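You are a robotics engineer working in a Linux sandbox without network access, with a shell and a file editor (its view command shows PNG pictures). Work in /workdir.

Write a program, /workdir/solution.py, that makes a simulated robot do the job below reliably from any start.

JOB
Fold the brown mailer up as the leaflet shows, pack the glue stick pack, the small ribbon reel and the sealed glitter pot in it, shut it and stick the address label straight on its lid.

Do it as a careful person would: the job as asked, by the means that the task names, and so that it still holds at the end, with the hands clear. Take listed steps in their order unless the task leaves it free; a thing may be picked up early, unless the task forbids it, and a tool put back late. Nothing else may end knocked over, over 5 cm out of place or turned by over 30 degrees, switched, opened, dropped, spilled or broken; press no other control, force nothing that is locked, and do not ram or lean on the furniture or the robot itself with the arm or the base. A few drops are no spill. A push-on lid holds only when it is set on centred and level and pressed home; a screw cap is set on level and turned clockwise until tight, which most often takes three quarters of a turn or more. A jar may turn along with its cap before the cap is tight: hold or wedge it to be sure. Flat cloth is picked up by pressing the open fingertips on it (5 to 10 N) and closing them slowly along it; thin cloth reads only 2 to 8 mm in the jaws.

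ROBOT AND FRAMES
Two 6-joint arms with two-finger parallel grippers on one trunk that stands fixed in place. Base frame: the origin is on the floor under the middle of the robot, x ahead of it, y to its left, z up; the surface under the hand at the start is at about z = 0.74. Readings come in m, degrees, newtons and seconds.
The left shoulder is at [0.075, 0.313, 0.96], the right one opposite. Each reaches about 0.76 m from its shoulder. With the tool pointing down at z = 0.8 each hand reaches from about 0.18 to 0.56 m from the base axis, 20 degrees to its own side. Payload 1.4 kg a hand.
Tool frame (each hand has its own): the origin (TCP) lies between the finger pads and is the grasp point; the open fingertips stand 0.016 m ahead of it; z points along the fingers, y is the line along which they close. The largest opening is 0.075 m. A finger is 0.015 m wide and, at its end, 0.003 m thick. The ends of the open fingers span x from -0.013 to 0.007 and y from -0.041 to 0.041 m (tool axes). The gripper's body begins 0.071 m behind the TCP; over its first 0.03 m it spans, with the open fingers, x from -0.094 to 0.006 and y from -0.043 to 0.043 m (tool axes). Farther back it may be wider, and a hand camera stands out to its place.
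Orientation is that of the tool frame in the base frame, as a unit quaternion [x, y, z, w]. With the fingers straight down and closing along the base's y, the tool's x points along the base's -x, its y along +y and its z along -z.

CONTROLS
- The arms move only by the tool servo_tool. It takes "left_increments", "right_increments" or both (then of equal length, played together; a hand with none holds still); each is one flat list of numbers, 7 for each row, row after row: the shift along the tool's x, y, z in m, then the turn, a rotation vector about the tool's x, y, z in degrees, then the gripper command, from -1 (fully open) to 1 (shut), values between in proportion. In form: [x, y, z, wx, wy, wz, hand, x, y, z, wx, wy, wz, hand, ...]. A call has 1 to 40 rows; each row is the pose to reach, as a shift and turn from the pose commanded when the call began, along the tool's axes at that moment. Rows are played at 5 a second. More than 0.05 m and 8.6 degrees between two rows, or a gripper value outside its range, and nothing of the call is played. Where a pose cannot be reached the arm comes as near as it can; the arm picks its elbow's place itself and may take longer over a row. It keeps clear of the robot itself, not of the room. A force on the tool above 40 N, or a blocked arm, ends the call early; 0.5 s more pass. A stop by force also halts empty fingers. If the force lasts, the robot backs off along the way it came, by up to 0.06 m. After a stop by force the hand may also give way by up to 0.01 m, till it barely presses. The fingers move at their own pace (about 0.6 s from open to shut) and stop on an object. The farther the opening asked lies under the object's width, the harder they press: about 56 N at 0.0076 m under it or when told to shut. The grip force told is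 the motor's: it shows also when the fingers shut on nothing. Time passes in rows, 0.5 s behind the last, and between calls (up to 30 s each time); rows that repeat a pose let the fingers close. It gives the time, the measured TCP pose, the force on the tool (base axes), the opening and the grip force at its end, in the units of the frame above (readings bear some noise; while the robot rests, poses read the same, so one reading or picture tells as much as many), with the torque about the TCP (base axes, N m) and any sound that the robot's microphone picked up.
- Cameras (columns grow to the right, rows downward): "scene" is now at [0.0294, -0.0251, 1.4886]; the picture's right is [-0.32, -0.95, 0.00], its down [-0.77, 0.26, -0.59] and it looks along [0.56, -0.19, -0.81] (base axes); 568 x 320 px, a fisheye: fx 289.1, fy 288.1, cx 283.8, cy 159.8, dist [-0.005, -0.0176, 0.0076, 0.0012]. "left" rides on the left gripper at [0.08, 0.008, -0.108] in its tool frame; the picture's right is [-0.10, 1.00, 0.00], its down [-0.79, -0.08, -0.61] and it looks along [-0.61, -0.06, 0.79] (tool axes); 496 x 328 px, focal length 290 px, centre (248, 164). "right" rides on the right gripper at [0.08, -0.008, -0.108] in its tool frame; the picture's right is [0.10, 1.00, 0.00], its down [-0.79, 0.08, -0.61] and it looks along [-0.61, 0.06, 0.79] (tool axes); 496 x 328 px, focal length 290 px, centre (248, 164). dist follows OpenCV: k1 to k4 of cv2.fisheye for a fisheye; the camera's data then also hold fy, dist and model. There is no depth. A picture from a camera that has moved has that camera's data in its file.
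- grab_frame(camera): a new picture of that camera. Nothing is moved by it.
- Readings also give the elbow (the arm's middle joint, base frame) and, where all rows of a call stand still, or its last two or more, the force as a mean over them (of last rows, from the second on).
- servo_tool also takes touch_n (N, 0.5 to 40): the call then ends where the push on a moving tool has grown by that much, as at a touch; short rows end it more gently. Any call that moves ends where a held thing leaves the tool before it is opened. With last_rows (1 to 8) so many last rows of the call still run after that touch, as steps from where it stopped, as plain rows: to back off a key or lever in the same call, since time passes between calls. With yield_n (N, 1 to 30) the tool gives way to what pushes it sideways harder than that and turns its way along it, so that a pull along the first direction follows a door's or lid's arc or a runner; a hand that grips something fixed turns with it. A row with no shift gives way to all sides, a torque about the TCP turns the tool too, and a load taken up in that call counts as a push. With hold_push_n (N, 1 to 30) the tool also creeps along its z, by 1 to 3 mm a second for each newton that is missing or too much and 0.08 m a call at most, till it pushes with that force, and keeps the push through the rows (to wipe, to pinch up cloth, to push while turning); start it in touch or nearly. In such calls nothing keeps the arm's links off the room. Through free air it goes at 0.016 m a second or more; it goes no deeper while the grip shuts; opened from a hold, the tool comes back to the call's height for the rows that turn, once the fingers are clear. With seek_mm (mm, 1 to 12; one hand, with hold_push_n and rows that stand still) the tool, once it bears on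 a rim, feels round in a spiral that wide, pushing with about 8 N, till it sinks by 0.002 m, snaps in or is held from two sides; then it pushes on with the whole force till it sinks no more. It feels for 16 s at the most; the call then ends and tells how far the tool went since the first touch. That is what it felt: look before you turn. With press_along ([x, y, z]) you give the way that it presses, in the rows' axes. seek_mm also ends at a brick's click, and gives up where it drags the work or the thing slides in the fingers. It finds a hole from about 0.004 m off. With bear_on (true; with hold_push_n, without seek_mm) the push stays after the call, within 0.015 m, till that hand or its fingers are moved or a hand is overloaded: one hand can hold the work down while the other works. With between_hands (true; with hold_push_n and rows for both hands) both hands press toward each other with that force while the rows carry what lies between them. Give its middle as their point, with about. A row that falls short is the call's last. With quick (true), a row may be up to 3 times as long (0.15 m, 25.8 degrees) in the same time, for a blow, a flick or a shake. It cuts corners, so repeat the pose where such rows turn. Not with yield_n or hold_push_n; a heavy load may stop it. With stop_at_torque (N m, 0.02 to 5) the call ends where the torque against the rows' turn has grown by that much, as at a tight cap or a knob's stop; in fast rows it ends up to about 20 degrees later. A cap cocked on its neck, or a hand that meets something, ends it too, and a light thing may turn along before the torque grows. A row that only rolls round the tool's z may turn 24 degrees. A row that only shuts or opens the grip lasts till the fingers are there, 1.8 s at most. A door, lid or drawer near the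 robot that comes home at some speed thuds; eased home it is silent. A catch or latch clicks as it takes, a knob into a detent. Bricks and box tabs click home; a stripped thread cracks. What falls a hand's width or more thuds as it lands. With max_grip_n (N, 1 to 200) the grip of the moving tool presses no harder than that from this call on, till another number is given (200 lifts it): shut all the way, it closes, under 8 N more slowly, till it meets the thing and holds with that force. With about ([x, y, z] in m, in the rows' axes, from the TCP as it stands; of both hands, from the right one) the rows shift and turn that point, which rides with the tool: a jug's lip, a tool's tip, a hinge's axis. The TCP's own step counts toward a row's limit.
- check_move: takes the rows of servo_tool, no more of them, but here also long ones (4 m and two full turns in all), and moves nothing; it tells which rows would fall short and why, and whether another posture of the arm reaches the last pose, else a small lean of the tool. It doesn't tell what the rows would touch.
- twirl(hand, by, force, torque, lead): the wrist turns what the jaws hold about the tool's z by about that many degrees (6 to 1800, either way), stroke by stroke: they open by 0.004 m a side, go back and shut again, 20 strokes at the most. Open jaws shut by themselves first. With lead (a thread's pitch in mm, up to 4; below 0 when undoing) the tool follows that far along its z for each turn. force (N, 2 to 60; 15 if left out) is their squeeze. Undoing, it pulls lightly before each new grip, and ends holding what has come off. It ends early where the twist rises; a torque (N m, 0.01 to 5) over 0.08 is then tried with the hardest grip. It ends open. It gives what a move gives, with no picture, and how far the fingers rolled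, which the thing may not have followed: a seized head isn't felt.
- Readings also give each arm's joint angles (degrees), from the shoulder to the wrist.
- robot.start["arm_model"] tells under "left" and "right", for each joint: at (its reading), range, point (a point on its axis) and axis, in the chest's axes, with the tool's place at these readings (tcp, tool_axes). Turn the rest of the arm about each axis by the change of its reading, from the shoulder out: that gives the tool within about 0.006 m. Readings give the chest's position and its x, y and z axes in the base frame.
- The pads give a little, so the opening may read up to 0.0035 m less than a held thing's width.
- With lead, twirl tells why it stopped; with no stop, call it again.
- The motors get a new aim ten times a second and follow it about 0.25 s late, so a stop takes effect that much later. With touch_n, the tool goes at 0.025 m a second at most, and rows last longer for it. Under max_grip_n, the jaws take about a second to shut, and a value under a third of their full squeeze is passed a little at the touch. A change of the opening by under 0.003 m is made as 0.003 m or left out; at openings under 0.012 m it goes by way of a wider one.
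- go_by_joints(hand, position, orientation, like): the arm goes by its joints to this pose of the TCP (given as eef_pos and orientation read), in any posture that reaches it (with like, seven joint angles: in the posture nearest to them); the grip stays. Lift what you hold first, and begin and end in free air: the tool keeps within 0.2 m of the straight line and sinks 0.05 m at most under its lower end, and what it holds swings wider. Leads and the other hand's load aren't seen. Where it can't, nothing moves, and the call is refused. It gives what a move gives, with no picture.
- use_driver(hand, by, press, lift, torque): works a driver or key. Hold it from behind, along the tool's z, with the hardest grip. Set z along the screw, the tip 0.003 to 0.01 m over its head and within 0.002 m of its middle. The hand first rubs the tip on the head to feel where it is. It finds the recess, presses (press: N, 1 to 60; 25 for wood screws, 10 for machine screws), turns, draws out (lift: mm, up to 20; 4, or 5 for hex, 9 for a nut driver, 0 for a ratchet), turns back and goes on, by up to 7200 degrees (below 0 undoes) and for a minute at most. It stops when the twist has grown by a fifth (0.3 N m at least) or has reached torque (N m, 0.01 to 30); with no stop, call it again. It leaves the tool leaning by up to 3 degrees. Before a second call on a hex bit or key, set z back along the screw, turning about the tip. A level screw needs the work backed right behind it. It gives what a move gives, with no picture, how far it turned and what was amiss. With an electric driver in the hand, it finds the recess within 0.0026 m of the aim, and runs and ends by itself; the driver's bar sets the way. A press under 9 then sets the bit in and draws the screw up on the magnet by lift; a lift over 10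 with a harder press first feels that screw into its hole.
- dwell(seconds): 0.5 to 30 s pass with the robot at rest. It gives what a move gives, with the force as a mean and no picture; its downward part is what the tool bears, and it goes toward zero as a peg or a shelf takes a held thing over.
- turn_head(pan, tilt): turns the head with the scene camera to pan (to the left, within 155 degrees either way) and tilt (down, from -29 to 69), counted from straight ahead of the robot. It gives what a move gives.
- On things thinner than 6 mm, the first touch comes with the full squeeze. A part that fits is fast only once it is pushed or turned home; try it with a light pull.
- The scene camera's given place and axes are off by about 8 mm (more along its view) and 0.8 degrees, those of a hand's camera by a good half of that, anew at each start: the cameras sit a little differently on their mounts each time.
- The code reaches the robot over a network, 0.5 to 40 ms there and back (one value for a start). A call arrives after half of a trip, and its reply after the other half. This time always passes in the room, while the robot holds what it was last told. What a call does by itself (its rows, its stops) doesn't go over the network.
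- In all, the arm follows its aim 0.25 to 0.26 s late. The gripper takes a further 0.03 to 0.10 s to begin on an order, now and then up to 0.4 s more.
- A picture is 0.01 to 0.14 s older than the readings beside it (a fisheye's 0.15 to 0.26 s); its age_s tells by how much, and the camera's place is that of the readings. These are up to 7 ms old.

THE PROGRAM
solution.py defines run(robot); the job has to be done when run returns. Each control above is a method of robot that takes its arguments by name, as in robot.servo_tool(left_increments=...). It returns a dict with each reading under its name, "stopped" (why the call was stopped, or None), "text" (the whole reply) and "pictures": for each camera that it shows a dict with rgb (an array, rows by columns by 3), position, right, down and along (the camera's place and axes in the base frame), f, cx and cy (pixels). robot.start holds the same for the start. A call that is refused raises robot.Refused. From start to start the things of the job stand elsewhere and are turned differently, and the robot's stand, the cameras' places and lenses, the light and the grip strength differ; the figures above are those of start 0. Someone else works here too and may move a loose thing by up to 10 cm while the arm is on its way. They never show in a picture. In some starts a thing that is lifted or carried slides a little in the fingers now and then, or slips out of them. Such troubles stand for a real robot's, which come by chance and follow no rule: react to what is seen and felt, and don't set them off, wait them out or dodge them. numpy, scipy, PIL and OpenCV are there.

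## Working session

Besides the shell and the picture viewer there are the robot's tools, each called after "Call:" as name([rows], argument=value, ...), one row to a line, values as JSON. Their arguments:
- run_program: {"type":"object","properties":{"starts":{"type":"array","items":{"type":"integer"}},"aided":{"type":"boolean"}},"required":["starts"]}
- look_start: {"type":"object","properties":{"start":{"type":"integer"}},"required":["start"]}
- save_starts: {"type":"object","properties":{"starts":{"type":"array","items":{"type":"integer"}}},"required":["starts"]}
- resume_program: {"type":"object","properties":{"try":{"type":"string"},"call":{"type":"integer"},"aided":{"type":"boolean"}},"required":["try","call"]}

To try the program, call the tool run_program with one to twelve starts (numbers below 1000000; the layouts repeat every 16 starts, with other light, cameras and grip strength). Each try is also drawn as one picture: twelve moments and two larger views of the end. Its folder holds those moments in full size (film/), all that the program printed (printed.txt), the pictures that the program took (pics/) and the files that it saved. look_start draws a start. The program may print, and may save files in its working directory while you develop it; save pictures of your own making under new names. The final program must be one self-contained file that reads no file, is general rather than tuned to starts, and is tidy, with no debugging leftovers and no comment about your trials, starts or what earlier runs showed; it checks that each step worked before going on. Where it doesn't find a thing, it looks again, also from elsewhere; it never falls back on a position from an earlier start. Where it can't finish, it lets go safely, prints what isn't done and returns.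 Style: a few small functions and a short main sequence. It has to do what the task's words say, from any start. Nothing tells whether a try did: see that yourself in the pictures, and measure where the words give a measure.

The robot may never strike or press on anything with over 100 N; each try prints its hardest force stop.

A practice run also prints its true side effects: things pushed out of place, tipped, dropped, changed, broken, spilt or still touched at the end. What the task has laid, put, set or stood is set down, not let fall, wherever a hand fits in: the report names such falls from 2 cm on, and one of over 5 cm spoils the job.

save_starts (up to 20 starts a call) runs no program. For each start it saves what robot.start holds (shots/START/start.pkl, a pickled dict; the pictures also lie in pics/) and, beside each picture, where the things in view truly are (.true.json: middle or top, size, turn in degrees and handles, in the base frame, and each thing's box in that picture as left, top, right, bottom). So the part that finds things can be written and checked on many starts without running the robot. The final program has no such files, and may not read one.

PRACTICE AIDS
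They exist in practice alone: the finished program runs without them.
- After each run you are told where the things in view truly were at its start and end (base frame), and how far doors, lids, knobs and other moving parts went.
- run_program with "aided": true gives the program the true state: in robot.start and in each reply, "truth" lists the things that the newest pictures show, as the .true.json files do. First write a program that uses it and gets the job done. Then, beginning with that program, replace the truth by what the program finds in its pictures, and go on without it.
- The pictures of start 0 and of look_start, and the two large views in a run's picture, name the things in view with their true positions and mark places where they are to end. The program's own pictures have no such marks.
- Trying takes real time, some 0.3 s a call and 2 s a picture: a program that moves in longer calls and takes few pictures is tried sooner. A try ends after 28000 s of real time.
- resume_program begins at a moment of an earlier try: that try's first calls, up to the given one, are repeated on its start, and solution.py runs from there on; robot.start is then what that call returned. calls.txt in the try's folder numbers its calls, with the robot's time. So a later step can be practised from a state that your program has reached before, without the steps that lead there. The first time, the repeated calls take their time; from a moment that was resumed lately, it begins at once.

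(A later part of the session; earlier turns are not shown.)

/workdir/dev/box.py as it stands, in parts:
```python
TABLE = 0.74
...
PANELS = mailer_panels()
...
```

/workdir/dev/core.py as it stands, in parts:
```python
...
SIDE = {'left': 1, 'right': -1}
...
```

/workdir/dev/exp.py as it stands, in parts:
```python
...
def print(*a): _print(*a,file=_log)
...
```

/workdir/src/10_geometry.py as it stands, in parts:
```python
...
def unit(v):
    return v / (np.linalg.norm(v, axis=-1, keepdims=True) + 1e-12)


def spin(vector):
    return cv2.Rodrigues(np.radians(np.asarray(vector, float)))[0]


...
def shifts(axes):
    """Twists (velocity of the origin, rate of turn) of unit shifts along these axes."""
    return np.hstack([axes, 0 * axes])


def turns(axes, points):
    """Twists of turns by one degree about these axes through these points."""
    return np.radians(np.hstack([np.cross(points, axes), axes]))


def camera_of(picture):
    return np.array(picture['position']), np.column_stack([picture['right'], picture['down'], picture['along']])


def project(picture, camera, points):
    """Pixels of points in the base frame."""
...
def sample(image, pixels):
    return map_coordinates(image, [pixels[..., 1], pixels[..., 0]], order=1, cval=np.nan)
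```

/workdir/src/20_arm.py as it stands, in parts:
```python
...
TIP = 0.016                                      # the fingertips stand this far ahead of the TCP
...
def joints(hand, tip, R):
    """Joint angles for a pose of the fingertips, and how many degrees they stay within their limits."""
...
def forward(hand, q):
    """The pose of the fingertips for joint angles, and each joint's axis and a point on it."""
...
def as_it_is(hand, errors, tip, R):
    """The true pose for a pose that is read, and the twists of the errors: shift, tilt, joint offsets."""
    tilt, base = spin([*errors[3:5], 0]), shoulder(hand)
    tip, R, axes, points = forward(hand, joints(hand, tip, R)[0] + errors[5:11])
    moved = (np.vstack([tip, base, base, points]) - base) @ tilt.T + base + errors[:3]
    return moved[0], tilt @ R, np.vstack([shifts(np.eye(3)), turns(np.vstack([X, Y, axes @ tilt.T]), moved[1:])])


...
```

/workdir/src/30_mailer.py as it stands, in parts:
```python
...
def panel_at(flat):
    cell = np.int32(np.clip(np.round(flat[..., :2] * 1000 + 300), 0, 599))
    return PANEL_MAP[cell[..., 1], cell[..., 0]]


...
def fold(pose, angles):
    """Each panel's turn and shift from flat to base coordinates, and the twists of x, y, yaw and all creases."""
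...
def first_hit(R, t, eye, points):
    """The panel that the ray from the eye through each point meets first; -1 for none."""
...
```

```bash
cd /workdir && cat > src/40_vision.py <<'E'


# ---------------------------------------------------------------- fitting the model to pictures

ARM = {'left': slice(0, 11), 'right': slice(11, 22)}
MOUNT = {'left': slice(22, 28), 'right': slice(28, 34), 'scene': slice(34, 40)}
JITTER, POSE, ANGLES = slice(40, 46), slice(46, 49), slice(49, 49 + len(CREASES))
ARM_SPREAD = [.01, .006, .004, .7, .7, 1, 1, 1, 3, 2, 2]
MOUNT_SPREAD = {'left': [.003] * 3 + [.4] * 3, 'right': [.003] * 3 + [.4] * 3, 'scene': [.006] * 3 + [.6] * 3}
JITTER_SPREAD = {'left': [.001] * 3 + [.25] * 3, 'right': [.001] * 3 + [.25] * 3, 'scene': [.0003] * 3 + [.03] * 3}

View = namedtuple('View', 'name picture poses openings brown light')


def make_view(name, picture, poses, openings):
    rgb = cv2.GaussianBlur(np.float32(picture['rgb']), (0, 0), 0.6)
    return View(name, picture, poses, openings, rgb[..., 0] - rgb[..., 2], rgb.mean(2))


def true_camera(state, view):
    """The camera's true place and axes, and how each entry of the state moves it."""
    place, axes = camera_of(view.picture)
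    twists = np.zeros((len(state), 6))
    if view.name in SIDE:
        tip, R = view.poses[view.name]
        true_tip, true_R, twists[ARM[view.name]] = as_it_is(view.name, state[ARM[view.name]], tip, R)
        place, axes = true_tip + true_R @ R.T @ (place - tip), true_R @ R.T @ axes
    twists[MOUNT[view.name]] = twists[JITTER] = np.vstack([shifts(axes.T), turns(axes.T, place)])
    error = state[MOUNT[view.name]] + state[JITTER]
    return (place + axes @ error[:3], axes @ spin(error[3:])), twists


def behind_arms(state, view, eye, points):
    """Which points an arm hides from the eye."""
    balls = np.vstack([arm_balls(hand, *as_it_is(hand, state[ARM[hand]], *view.poses[hand])[:2], view.openings[hand])
                       for hand in SIDE])
    balls = balls[np.linalg.norm(balls[:, :3] - eye, axis=1) > 0.08]
    rays, centres = points - eye, balls[:, :3] - eye
    along = np.clip(unit(rays) @ centres.T, 0, np.linalg.norm(rays, axis=1)[:, None])
    misses = (centres ** 2).sum(1) + along ** 2 - 2 * along * (unit(rays) @ centres.T)
    return (misses < (balls[:, 3] + 0.003) ** 2).any(1)


def visible_edges(state, view, chosen=slice(None)):
    """The rim points that should show as edges, their places, a pixel's step outward there, and their Jacobian."""
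    camera, camera_twists = true_camera(state, view)
    eye, index = camera[0], np.arange(len(RIM_PANEL))[chosen]
    R, t, twists = fold(state[POSE], state[ANGLES])
    Q, panel = R[RIM_PANEL[index]], RIM_PANEL[index]
    points = np.einsum('nij,nj->ni', Q, RIM_POINT[index]) + t[panel]
    out, face = np.einsum('nij,nj->ni', Q, RIM_OUT[index]), Q[:, :, 2]
    face = face * np.sign(((eye - points) * face).sum(1))[:, None]
    points = points + HALF_CARD * face
    rays, pixel = unit(points - eye), np.linalg.norm(points - eye, axis=1)[:, None] / view.picture['f']
    normal = unit(np.cross(np.cross(face, out), rays))
    normal *= np.sign((normal * out).sum(1))[:, None]
    step = normal * pixel
    cut_shows = RIM_CUT[index] & (-2 * HALF_CARD * (face * normal).sum(1) > 0.8 * pixel[:, 0])
    shows = (first_hit(R, t, eye, points - 2 * step - 0.0005 * out) == panel) & ((points - eye) @ camera[1][:, 2] > 0.04)
    beyond = first_hit(R, t, eye, points + 2 * step + 0.001 * normal)
    shows &= ((beyond < 0) | cut_shows & (beyond != panel)) & ~behind_arms(state, view, eye, points)
    wrench = np.hstack([normal, np.cross(points, normal)]) / pixel
    J = -wrench @ camera_twists.T
    J[:, POSE.start:] = wrench @ twists.T * np.hstack([np.ones((len(index), 3)), RIM_CARRIED[index]])
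    pixels = project(view.picture, camera, points)
    shows &= ((pixels > 3) & (pixels < np.array(view.brown.shape[::-1]) - 4)).all(1)
    steps = project(view.picture, camera, points + step) - pixels
    return index[shows], pixels[shows], steps[shows], J[shows]


def edge_offsets(view, pixels, steps, reach):
    """How many pixels farther out the card ends than expected; nan where it doesn't end within reach."""
    offsets = np.arange(-np.ceil(np.max(reach, initial=1)) - 1, np.ceil(np.max(reach, initial=1)) + 1.1, 0.5)
    brown = sample(view.brown, pixels[:, None] + offsets[:, None] * steps[:, None])
    fall, offsets = np.nan_to_num(brown[:, :-3] - brown[:, 3:]), offsets[:-3] + 0.75
    peak = (fall[:, 1:-1] >= fall[:, :-2]) & (fall[:, 1:-1] >= fall[:, 2:]) & (fall > 0.15 * (np.abs(brown[:, :-3]) + 15))[:, 1:-1]
    worth = peak * fall[:, 1:-1] * (1 - (offsets[1:-1] / np.reshape(reach, (-1, 1)) / 1.2) ** 2)
    best, rows = worth.argmax(1) + 1, np.arange(len(pixels))
    a, b, c = (fall[rows, best + k] for k in (-1, 0, 1))
    return np.where(worth.max(1) > 0, offsets[best] + 0.25 * (a - c) / (a - 2 * b + c - 1e-6), np.nan)


def support(state, view, chosen=slice(None)):
    """The rim points that should show, and for each how well it lies on an edge (0 to 1)."""
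    index, pixels, steps, _ = visible_edges(state, view, chosen)
    return index, np.nan_to_num(np.exp(-(edge_offsets(view, pixels, steps, 3) / 1.5) ** 2))


def refine(mean, covariance, view, state):
    """One picture's update of a Kalman filter, iterated from this state."""
    prior, spread = np.linalg.inv(covariance), covariance
    for narrowing in (1, .7, .5, .35, .2, .1, .05, 0):
        _, pixels, steps, J = visible_edges(state, view)
        reach = np.clip(2.5 * narrowing * np.sqrt((J @ covariance * J).sum(1)), 3, 40)
        offsets = edge_offsets(view, pixels, steps, reach)
        J, reach, offsets = (a[np.isfinite(offsets)] for a in (J, reach, offsets))
        change = 0 * state
        for _ in range(4):
            weights = 0.4 / (1 + ((offsets - J @ change) * 3 / reach) ** 2) ** 2 * 3 / reach
            spread = np.linalg.inv(prior + J.T * weights @ J)
            change = spread @ (J.T @ (weights * offsets) - prior @ (state - mean))
        state = state + change
    return state, (spread + spread.T) / 2


def scan_crease(state, view, crease, span):
    """The state with this crease at the angle, within the span, that fits the picture best."""
    k, trials = CREASES.index(crease), []
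    for change in np.arange(-span, span + 1, 3.):
        trial = state.copy()
        trial[ANGLES.start + k] += change
        fits = support(trial, view, RIM_CARRIED[:, k])[1]
        trials.append(((fits - 0.2).sum() - (change / span) ** 2, trial))
    return max(trials, key=lambda trial: trial[0])[1]


def search_pose(state, view, yaws):
    """The state with the mailer at the place and the yaw where its outline matches the picture best."""
    camera, cell, half = true_camera(state, view)[0], 0.004, 80
    xs, ys = np.arange(-0.12, 0.95, cell), np.arange(-0.7, 0.7, cell)
    table = np.stack(np.broadcast_arrays(xs[:, None], ys, TABLE), -1)
    brown = np.nan_to_num(sample(view.brown / (view.light + 20), project(view.picture, camera, table)))
    brown = np.float32(np.clip(brown - np.median(brown[100:200, 100:250]).clip(max=0.05), 0, 0.2))
    trials = []
    for yaw in yaws:
        R, t, _ = fold([*state[POSE][:2], yaw], state[ANGLES])
        shape = np.zeros((2 * half + 1,) * 2, np.uint8)
        for panel, Q, shift in zip(PANELS.values(), R, t):
            rays = panel.outline @ Q.T + shift - camera[0]
            flat = camera[0][:2] + rays[:, :2] * (TABLE - camera[0][2]) / rays[:, 2:] - state[POSE][:2]
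            cv2.fillPoly(shape, [np.int32(np.round(flat[:, ::-1] / cell + half))], 1)
        inside, around = shape - cv2.erode(shape, np.ones((7, 7))), cv2.dilate(shape, np.ones((7, 7))) - shape
        match = cv2.matchTemplate(brown, np.float32(inside / inside.sum() - around / around.sum()), cv2.TM_CCORR)
        i, j = np.unravel_index(match.argmax(), match.shape)
        trials.append((match[i, j], xs[i + half], ys[j + half], yaw))
    state = state.copy()
    state[POSE] = max(trials)[1:]
    return state


class Estimate:
    """All that is known of the arms' errors, the cameras' mounts and the mailer."""

    def __init__(self):
        spread = np.r_[ARM_SPREAD, ARM_SPREAD, *MOUNT_SPREAD.values(), np.ones(9), [0.5] * len(CREASES)]
        self.state, self.covariance = np.zeros(len(spread)), np.diag(spread ** 2)
        self.state[POSE] = 0.42, -0.05, 0

    def forget(self, entries, spread):
        self.covariance[entries, :] = self.covariance[:, entries] = 0
        self.covariance[entries, entries] = np.diag(np.square(spread))

    def expect_pose(self, pose=None, spread=(0.004, 0.004, 2)):
        self.state[POSE] = self.state[POSE] if pose is None else pose
        self.forget(POSE, spread)

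    def expect_angle(self, crease, angle, spread=10):
        k = ANGLES.start + CREASES.index(crease)
        self.state[k] = angle
        self.forget(slice(k, k + 1), [spread])

    def angle(self, crease):
        return self.state[ANGLES][CREASES.index(crease)]

    def spread(self, crease):
        return np.sqrt(self.covariance.diagonal()[ANGLES][CREASES.index(crease)])

    def take_in(self, view):
        """Fit the model to a picture. Tells whether it fitted; if not, nothing is changed."""
        self.state[JITTER] = 0
        self.forget(JITTER, JITTER_SPREAD[view.name])
        state, covariance = refine(self.state, self.covariance, view, self.state)
        doubtful = [crease for crease in CREASES if self.spread(crease) > 5]
        for crease in doubtful:
            state = scan_crease(state, view, crease, 3 * round(self.spread(crease)))
        if doubtful:
            state = refine(state, covariance, view, state)[0]
        fits = support(state, view)[1]
        if len(fits) < 20 or fits.mean() < 0.45:
            return False
        self.state, self.covariance = state, covariance
        return True
E
python3 - <<'E'
s=open('/workdir/src/20_arm.py').read()
s+='''

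def arm_balls(hand, tip, R, opening):
    """Balls (x, y, z, radius) that fill the fingers, the gripper with its camera, and the arm."""
    finger = [(-2, 2, -4, 6), (-6, 3, -14, 9), (-5, 6, -28, 11), (-20, 5, -28, 11), (-9, 10, -48, 16), (-34, 10, -48, 16),
              (-12, 14, -70, 19), (-38, 14, -70, 19), (-62, 14, -70, 19)]
    body = [(x, y, -102, 22) for x in (-12, -44, -76) for y in (-25, 25)] + [(-44, 0, -140, 36), (40, 0, -150, 20), (88, 0, -141, 26)]
    balls = np.array([(x, s * (y + 500 * opening), z, r) for s in (-1, 1) for x, y, z, r in finger] + body) / 1000
    balls[:, :3] = tip + balls[:, :3] @ R.T
    points = forward(hand, joints(hand, tip, R)[0])[3]
    links = np.vstack([np.linspace(a, b, 6) for a, b in zip(points[1:4], points[2:5])])
    return np.vstack([balls, np.c_[links, np.full(len(links), 0.05)]])
'''
open('/workdir/src/20_arm.py','w').write(s)
E
cat > dev/lib.py <<'E'
import glob,pickle,time,sys
for f in sorted(glob.glob('/workdir/src/[1-4]*.py')): exec(open(f).read())
np.set_printoptions(precision=2,suppress=True,linewidth=220)
def read_pose(r,h):
    R=Rotation.from_quat(r[h+'_orientation']).as_matrix(); return np.array(r[h+'_eef_pos'])+TIP*R[:,2],R
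def view_of(s):
    r=s['read']; return make_view(s['cam'],s['pic'],{h:read_pose(r,h) for h in SIDE},{h:r[h+'_grip_width'] for h in SIDE})
def overlay(state,view,sc=1,gamma=0.7):
    im=np.clip(255*(view.picture['rgb'][...,::-1]/255.)**gamma,0,255).astype(np.uint8)
    im=cv2.resize(im,None,fx=sc,fy=sc,interpolation=cv2.INTER_CUBIC)
    _,px,st,_=visible_edges(state,view); f=support(state,view)[1]
    for p,k in zip(px,f): cv2.circle(im,tuple(int(round((v+.5)*sc-.5)) for v in p),1,(0,255,0) if k>0.4 else (0,0,255),-1)
    return im
def sheet(ims,cols,name='a'):
    H=max(i.shape[0] for i in ims); W=max(i.shape[1] for i in ims)
    ims=[np.pad(i,((0,H-i.shape[0]),(0,W-i.shape[1]),(0,0))) for i in ims]
    while len(ims)%cols: ims.append(0*ims[0])
    cv2.imwrite(f'/workdir/v/{name}.png',np.vstack([np.hstack(ims[i:i+cols]) for i in range(0,len(ims),cols)]))
E
cat > dev/t1.py <<'E'
exec(open('/workdir/dev/lib.py').read())
print('outward ok', np.mean([panel_at(p-0.001*o)==k for k,p,o in zip(RIM_PANEL,RIM_POINT,RIM_OUT)]), len(RIM_PANEL))
S=pickle.load(open(glob.glob('runs/024*/shots.pkl')[0],'rb'))
e=Estimate(); v=view_of(S[0]); t=time.time()
e.expect_pose(search_pose(e.state,v,range(0,360,5))[POSE],(.01,.01,3)); print(e.state[POSE],time.time()-t,S[0]['truth']['brown mailer']['centre'],S[0]['truth']['brown mailer']['yaw'])
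ims=[]
for i,s in enumerate(S):
    v=view_of(s); before=e.state.copy(); t=time.time(); ok=e.take_in(v); f=support(e.state,v)[1]
    o=''
    if v.name in SIDE:
        h=v.name; tp=lambda st:as_it_is(h,st[ARM[h]],*v.poses[h])[0]-np.r_[st[POSE][:2],TABLE]
        o=f'{(tp(e.state)-tp(before))*1000} z {tp(e.state)[2]*1000:.1f}'
    print(i,s['cam'],s['tag'],ok,len(f),round(f.mean(),2),o,f'{time.time()-t:.2f}')
    if i in (0,1,2,9,36,37): ims.append(overlay(e.state,v))
for h in SIDE: print(e.state[ARM[h]]*np.r_[[1000]*3,[1]*8], e.state[MOUNT[h]]*np.r_[[1000]*3,[1]*3])
print(e.state[POSE],e.state[ANGLES])
sheet(ims,3)
E
python3 dev/t1.py
```

```text
outward ok 0.9318766066838047 778
[  0.43   0.02 240.  ] 0.1673595905303955 [0.428, 0.02, 0.741] -122.0
0 scene flat True 238 0.96  0.04
1 left high True 103 0.89 [-0.05 -8.33  3.53] z 107.7 0.03
2 left touch True 49 0.93 [-1.31  0.04 -0.31] z 4.4 0.03
3 left high True 116 0.88 [-1.53  1.7  -1.81] z 101.2 0.04
4 left touch True 85 0.82 [-2.01  0.5  -0.05] z 5.0 0.03
5 left high True 148 0.86 [-4.    3.33  4.19] z 103.5 0.03
6 left touch True 126 0.85 [-0.82  0.26  0.64] z 5.1 0.04
7 left high True 122 0.81 [-1.87  3.74 -0.17] z 104.6 0.03
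8 left touch True 86 0.74 [-0.01  0.57 -0.05] z 7.3 0.03
9 left press False 79 0.21 [0. 0. 0.] z 3.9 0.03
10 scene press False 164 0.22  0.03
11 left high True 121 0.73 [0.44 0.43 0.75] z 105.2 0.03
12 left touch True 100 0.62 [-0.27  0.23 -0.1 ] z 3.8 0.03
13 left high False 108 0.01 [0. 0. 0.] z 100.3 0.03
14 left touch True 71 0.46 [-0.39  0.61 -0.34] z 5.4 0.03
15 left high False 89 0.08 [0. 0. 0.] z 110.1 0.03
16 left touch True 70 0.71 [ 0.08 -0.15 -0.6 ] z 8.5 0.03
17 left high False 102 0.05 [0. 0. 0.] z 103.4 0.03
18 left touch True 86 0.49 [-0.53  0.4   0.46] z 5.3 0.03
19 left press False 82 0.02 [0. 0. 0.] z 1.2 0.03
20 scene press False 187 0.13  0.03
21 left high True 130 0.58 [-0.35  0.33 -0.19] z 103.4 0.03
22 left touch True 115 0.62 [0.11 0.16 0.12] z 3.3 0.03
23 left high False 126 0.21 [0. 0. 0.] z 103.6 0.03
24 left touch True 112 0.49 [ 0.19  0.26 -0.31] z 4.4 0.03
25 left high False 126 0.07 [0. 0. 0.] z 101.5 0.03
26 left touch False 65 0.04 [0. 0. 0.] z 2.7 0.03
27 left high False 96 0.08 [0. 0. 0.] z 103.3 0.03
28 left touch False 82 0.06 [0. 0. 0.] z 7.4 0.03
29 left press False 83 0.11 [0. 0. 0.] z 1.9 0.03
30 scene press False 167 0.05  0.03
31 left high False 131 0.03 [0. 0. 0.] z 101.1 0.03
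32 left touch False 101 0.07 [0. 0. 0.] z 4.6 0.03
33 left high False 141 0.02 [0. 0. 0.] z 100.5 0.03
34 left touch False 101 0.09 [0. 0. 0.] z 3.1 0.03
35 right high True 104 0.85 [-11.5   17.89   3.6 ] z 100.4 0.03
36 right touch True 72 0.85 [-1.42 -0.36 -0.84] z 5.8 0.03
37 right high True 127 0.86 [ 0.26 -1.1  -2.72] z 108.5 0.03
38 right touch True 58 0.79 [-1.98 -1.06  0.62] z 7.1 0.03
39 right high True 87 0.88 [-1.56 -0.18 -0.37] z 110.7 0.03
40 right touch True 87 0.83 [-0.83  0.08 -0.35] z 7.3 0.03
41 right high True 102 0.88 [0.21 0.08 0.47] z 109.0 0.03
42 right touch True 69 0.81 [0.01 0.08 0.24] z 7.4 0.03
43 right press False 67 0.12 [0. 0. 0.] z 4.5 0.03
44 scene press False 130 0.14  0.03
45 right high False 37 0.14 [0. 0. 0.] z 114.0 0.03
46 right touch True 55 0.62 [-1.18 -0.58 -0.23] z 7.1 0.03
47 right high True 91 0.88 [ 0.21 -0.95  0.14] z 93.3 0.03
48 right touch True 60 0.73 [-0.02 -0.19 -0.21] z 5.7 0.03
49 right high True 96 0.87 [ 0.28 -0.36 -0.02] z 104.0 0.03
50 right touch True 81 0.77 [-0.36 -0.19  0.11] z 6.8 0.03
51 right high True 95 0.87 [-0.94 -0.3   0.11] z 112.1 0.03
52 right touch True 108 0.78 [-1.12 -0.56  1.23] z 9.1 0.03
53 right press True 111 0.77 [-0.48 -0.06  0.71] z 12.8 0.03
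54 scene press False 194 0.12  0.03
55 right high True 175 0.78 [-0.19  0.31 -0.32] z 99.0 0.03
56 right touch True 138 0.68 [-0.17  0.08  0.05] z 6.5 0.03
57 right high True 108 0.86 [-0.25 -0.38  0.06] z 99.9 0.03
58 right touch True 66 0.79 [-0.05 -0.12 -0.07] z 6.9 0.03
59 right high True 86 0.8 [-0.16 -0.25  0.24] z 92.3 0.03
60 right touch True 60 0.81 [-0.03 -0.11  0.13] z 6.5 0.03
61 right high True 83 0.8 [-0.3  -0.13 -0.41] z 104.4 0.03
62 right touch True 89 0.69 [-0.35 -0.09  0.22] z 8.5 0.03
63 right press True 83 0.72 [-0.29 -0.1   0.24] z 14.3 0.03
64 scene press False 190 0.1  0.03
65 right high True 96 0.68 [-0.07  0.22 -0.37] z 95.2 0.03
66 right touch True 74 0.62 [-0.02  0.22 -0.24] z 7.8 0.03
67 right high False 95 0.25 [0. 0. 0.] z 98.5 0.03
68 right touch False 93 0.16 [0. 0. 0.] z 7.5 0.03
[-9.41 -1.2   2.24  0.27 -0.19 -0.49  0.19 -0.03 -2.46  0.26  1.77] [ 4.56 -0.43  6.93 -0.48  0.44  0.03]
[-24.02   4.94   4.88  -0.02  -0.12   0.77  -0.32   0.82  -4.56   1.32   1.64] [ 1.15  0.45  0.89 -0.2  -0.07 -0.05]
[  0.44   0.02 238.3 ] [-0.08 -0.37 -0.01  0.18  0.26  0.15 -0.05  0.26  0.3  -0.05  0.07  0.02 -0.22  0.15  0.16 -0.21]
```

```bash
cd /workdir && cat > dev/t2.py <<'E'
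exec(open('/workdir/dev/lib.py').read())
ims=[];D={h:[] for h in SIDE}
for k in range(16):
    st=pickle.load(open(f'shots/{k}/start.pkl','rb'))
    for h in SIDE:
        pic=st['pictures'][h]; v=make_view(h,pic,{g:read_pose(st,g) for g in SIDE},{g:st[g+'_grip_width'] for g in SIDE})
        tip,R=v.poses[h]; P=np.array([tip+R@[0.005,s*(v.openings[h]/2+0.0015),0] for s in (-1,1)]); px=project(pic,camera_of(pic),P); row=[]
        for p in px:
            x,y=np.int32(np.round(p)); w=v.light[y-16:y+24,x-20:x+20]
            lo,hi=np.percentile(w[-8:],10),np.median(w[:6]); 
            W=cv2.resize(w,None,fx=4,fy=4,interpolation=cv2.INTER_LINEAR); n,lab=cv2.connectedComponents(np.uint8(W<(lo+hi)/2))
            c=np.bincount(lab[-1],minlength=n)[1:].argmax()+1; ys,xs=np.nonzero(lab==c); top=ys.min()
            q=np.array([xs[ys<top+6].mean(),top-0.5])/4-0.375+[x-20,y-16]
            row+=[*(q-p),hi/lo]
            if k<6:
                im=cv2.resize(np.clip(255*(pic['rgb'][y-16:y+24,x-20:x+20,::-1]/255.)**.6,0,255).astype(np.uint8),None,fx=4,fy=4,interpolation=cv2.INTER_NEAREST)
                cv2.circle(im,tuple(int(a) for a in (q-[x-20,y-16]+.5)*4),2,(0,0,255),-1); ims.append(im)
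        D[h].append(row); print(k,h,np.array(row),v.openings[h],pic['f'])
for h in SIDE:
    d=np.array(D[h]); d=d[(d[:,2]>2)&(d[:,5]>2)]; print(h,len(d),d.mean(0),d.std(0))
sheet(ims,8)
E
python3 dev/t2.py
```

```text
0 left [-2.11 -6.95  6.77  7.57 -7.83  1.34] 0.0751 289.6
0 right [-14.02 -10.88   3.69   6.58  -8.52   2.06] 0.0751 289.6
1 left [ -5.59 -16.43   5.12  -0.52  -3.66   1.61] 0.0749 289.6
1 right [ 2.61 -4.56  4.76 -2.35 -3.64  5.22] 0.0749 289.6
2 left [10.05 -2.34  4.83 10.4  -4.17  1.53] 0.075 289.6
2 right [ 3.21 -2.82  5.26  8.05 -1.59  2.9 ] 0.075 289.6
3 left [-4.17 -3.21  6.73  4.99 -3.74  3.35] 0.075 289.6
3 right [  9.97   4.68   4.85   5.15 -16.66   1.37] 0.075 289.6
4 left [-9.01  0.39  2.94  0.75 -1.69  2.37] 0.0749 289.6
4 right [ 3.56 -5.8   6.36  0.56 -5.03  1.96] 0.0749 289.6
5 left [ 4.98 -2.63  3.34 14.84 -3.75  1.39] 0.075 289.6
5 right [ 5.3  -5.76  5.54  2.19 -5.38  2.41] 0.075 289.6
6 left [3.07 0.38 8.01 3.76 0.95 2.87] 0.0749 289.6
6 right [ 5.11 -2.22  7.7   8.26 -2.41  1.91] 0.0749 289.6
7 left [-12.12   1.21   3.06   1.77   0.08   3.43] 0.0749 289.6
7 right [-13.77  -2.13   4.29 -18.2   -2.14   3.18] 0.0749 289.6
8 left [-3.33 -0.08  4.61 -4.38 -1.55  2.05] 0.0751 289.6
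8 right [11.27 10.54  5.54  5.18 10.55  2.82] 0.0751 289.6
9 left [-13.07  -6.15   4.77  -4.78  -7.6    2.11] 0.0751 289.6
9 right [-0.7  -1.97  6.23 -2.65 -3.28  8.01] 0.0751 289.6
10 left [ -5.81  -5.99   5.15  11.92 -10.67   1.48] 0.075 289.6
10 right [-10.7   -5.     3.68  -4.37  -3.78   2.83] 0.075 289.6
11 left [-3.89  7.13  4.38 -8.17  8.58  3.15] 0.075 289.6
11 right [  2.08  12.68   4.69   0.3  -16.15   0.56] 0.075 289.6
12 left [8.65 5.23 2.87 8.08 6.47 2.85] 0.075 289.6
12 right [ 5.15 -9.65  4.74 11.87 -9.46  1.78] 0.075 289.6
13 left [-10.76  -3.3    3.71 -16.82  -1.27   2.59] 0.0749 289.6
13 right [ -7.27 -12.2    3.86  -8.89 -14.33   1.65] 0.0749 289.6
14 left [-14.87 -10.42   2.97  12.35 -16.87   2.53] 0.0749 289.6
14 right [ 1.17  6.57  4.76 -0.58  7.56  2.14] 0.0749 289.6
15 left [-5.89  3.    3.39  3.02 -5.1   2.05] 0.0749 289.6
15 right [ 4.36  5.74  4.71 -4.35  5.32  2.41] 0.0749 289.6
left 11 [-5.95 -0.53  4.31  0.05 -1.98  2.67] [6.81 4.8  1.61 7.76 6.49 0.48]
right 10 [-1.13 -1.03  4.85 -1.05 -0.49  3.4 ] [8.25 6.25 0.78 7.15 5.84 1.76]
```

View /workdir/v/a.png

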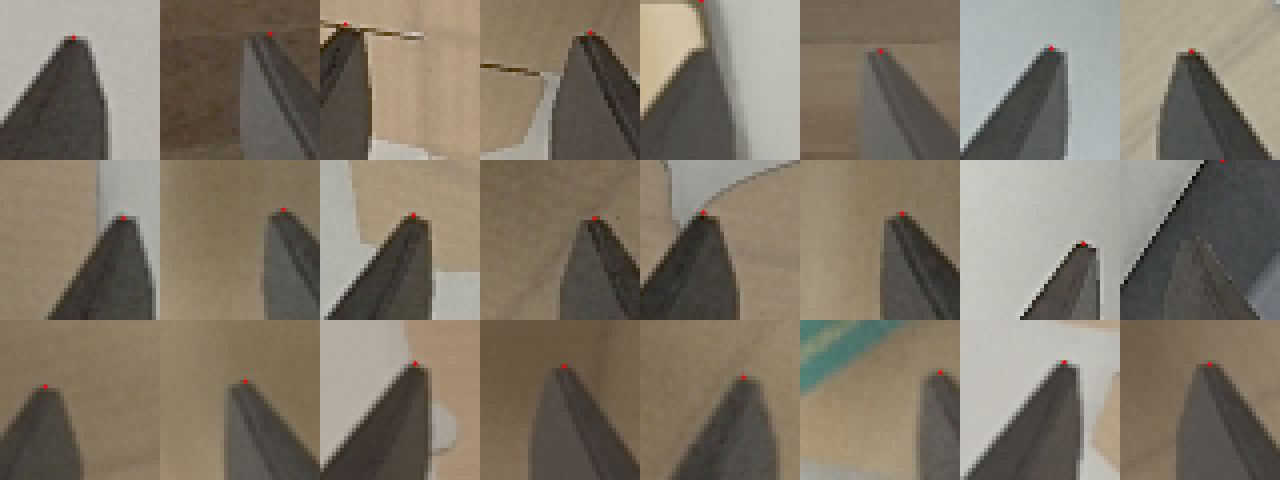

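```bash
cd /workdir && cat > dev/t3.py <<'E'
exec(open('/workdir/dev/lib.py').read())
import json
ims=[]
for k in range(16):
    T={}
    for f in glob.glob(f'shots/{k}/**/*.true.json',recursive=True):
        j=json.load(open(f)); j=j if isinstance(j,list) else j.get('things',j)
        for t in j: T[t['name']]=t
    st=pickle.load(open(f'shots/{k}/start.pkl','rb')); pic=st['pictures']['scene']
    sc=380; xs=0.85-np.arange(270)/sc; ys=0.52-np.arange(390)/sc
    P=np.stack(np.broadcast_arrays(xs[:,None],ys,TABLE),-1); px=project(pic,camera_of(pic),P).astype(np.float32)
    im=cv2.remap(np.clip(255*(pic['rgb'][...,::-1]/255.)**.7,0,255).astype(np.uint8),px[...,0],px[...,1],1)
    to=lambda p: np.int32(np.round(np.c_[0.52-p[:,1],0.85-p[:,0]]*sc))
    for n,t in T.items():
        if n.startswith('brown mailer ') or 'size' not in t: continue
        if n=='brown mailer':
            R,tt,_=fold([*t['centre'][:2],t['yaw']],np.zeros(16))
            for pa,Q,s in zip(PANELS.values(),R,tt): cv2.polylines(im,[to(pa.outline@Q.T+s)],True,(0,200,255),1)
        else:
            c=np.array([[1,1,0],[1,-1,0],[-1,-1,0],[-1,1,0]])*t['size']/2@spin(t.get('yaw',0)*Z).T+t['centre']; cv2.polylines(im,[to(c)],True,(0,0,255),1)
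    cv2.drawMarker(im,tuple(int(v) for v in to(np.array([[0.375,0]]))[0]),(255,0,0),0,12,2)
    cv2.putText(im,str(k),(3,14),0,0.5,(0,255,255),1); ims.append(im)
    if k==0: print({n:{a:b for a,b in t.items() if a!='box'} for n,t in T.items() if not n.startswith('brown mailer ')})
sheet(ims,4)
E
python3 dev/t3.py
```

```text
{'brown mailer': {'name': 'brown mailer', 'centre': [0.37, -0.067, 0.741], 'size': [0.176, 0.103, 0.003], 'yaw': -91.0, 'tilt': 0, 'foot_top_z': [0.74, 0.743]}, 'glue stick pack': {'name': 'glue stick pack', 'centre': [0.353, 0.374, 0.761], 'size': [0.104, 0.028, 0.018], 'yaw': 141.0, 'tilt': 0, 'foot_top_z': [0.752, 0.77]}, 'small ribbon reel': {'name': 'small ribbon reel', 'centre': [0.579, 0.309, 0.76], 'size': [0.054, 0.054, 0.024], 'yaw': 126.0, 'tilt': 18, 'foot_top_z': [0.737, 0.783]}, 'sealed glitter pot': {'name': 'sealed glitter pot', 'centre': [0.491, 0.235, 0.765], 'size': [0.04, 0.04, 0.026], 'yaw': 174.0, 'tilt': 0, 'foot_top_z': [0.752, 0.778]}}
```

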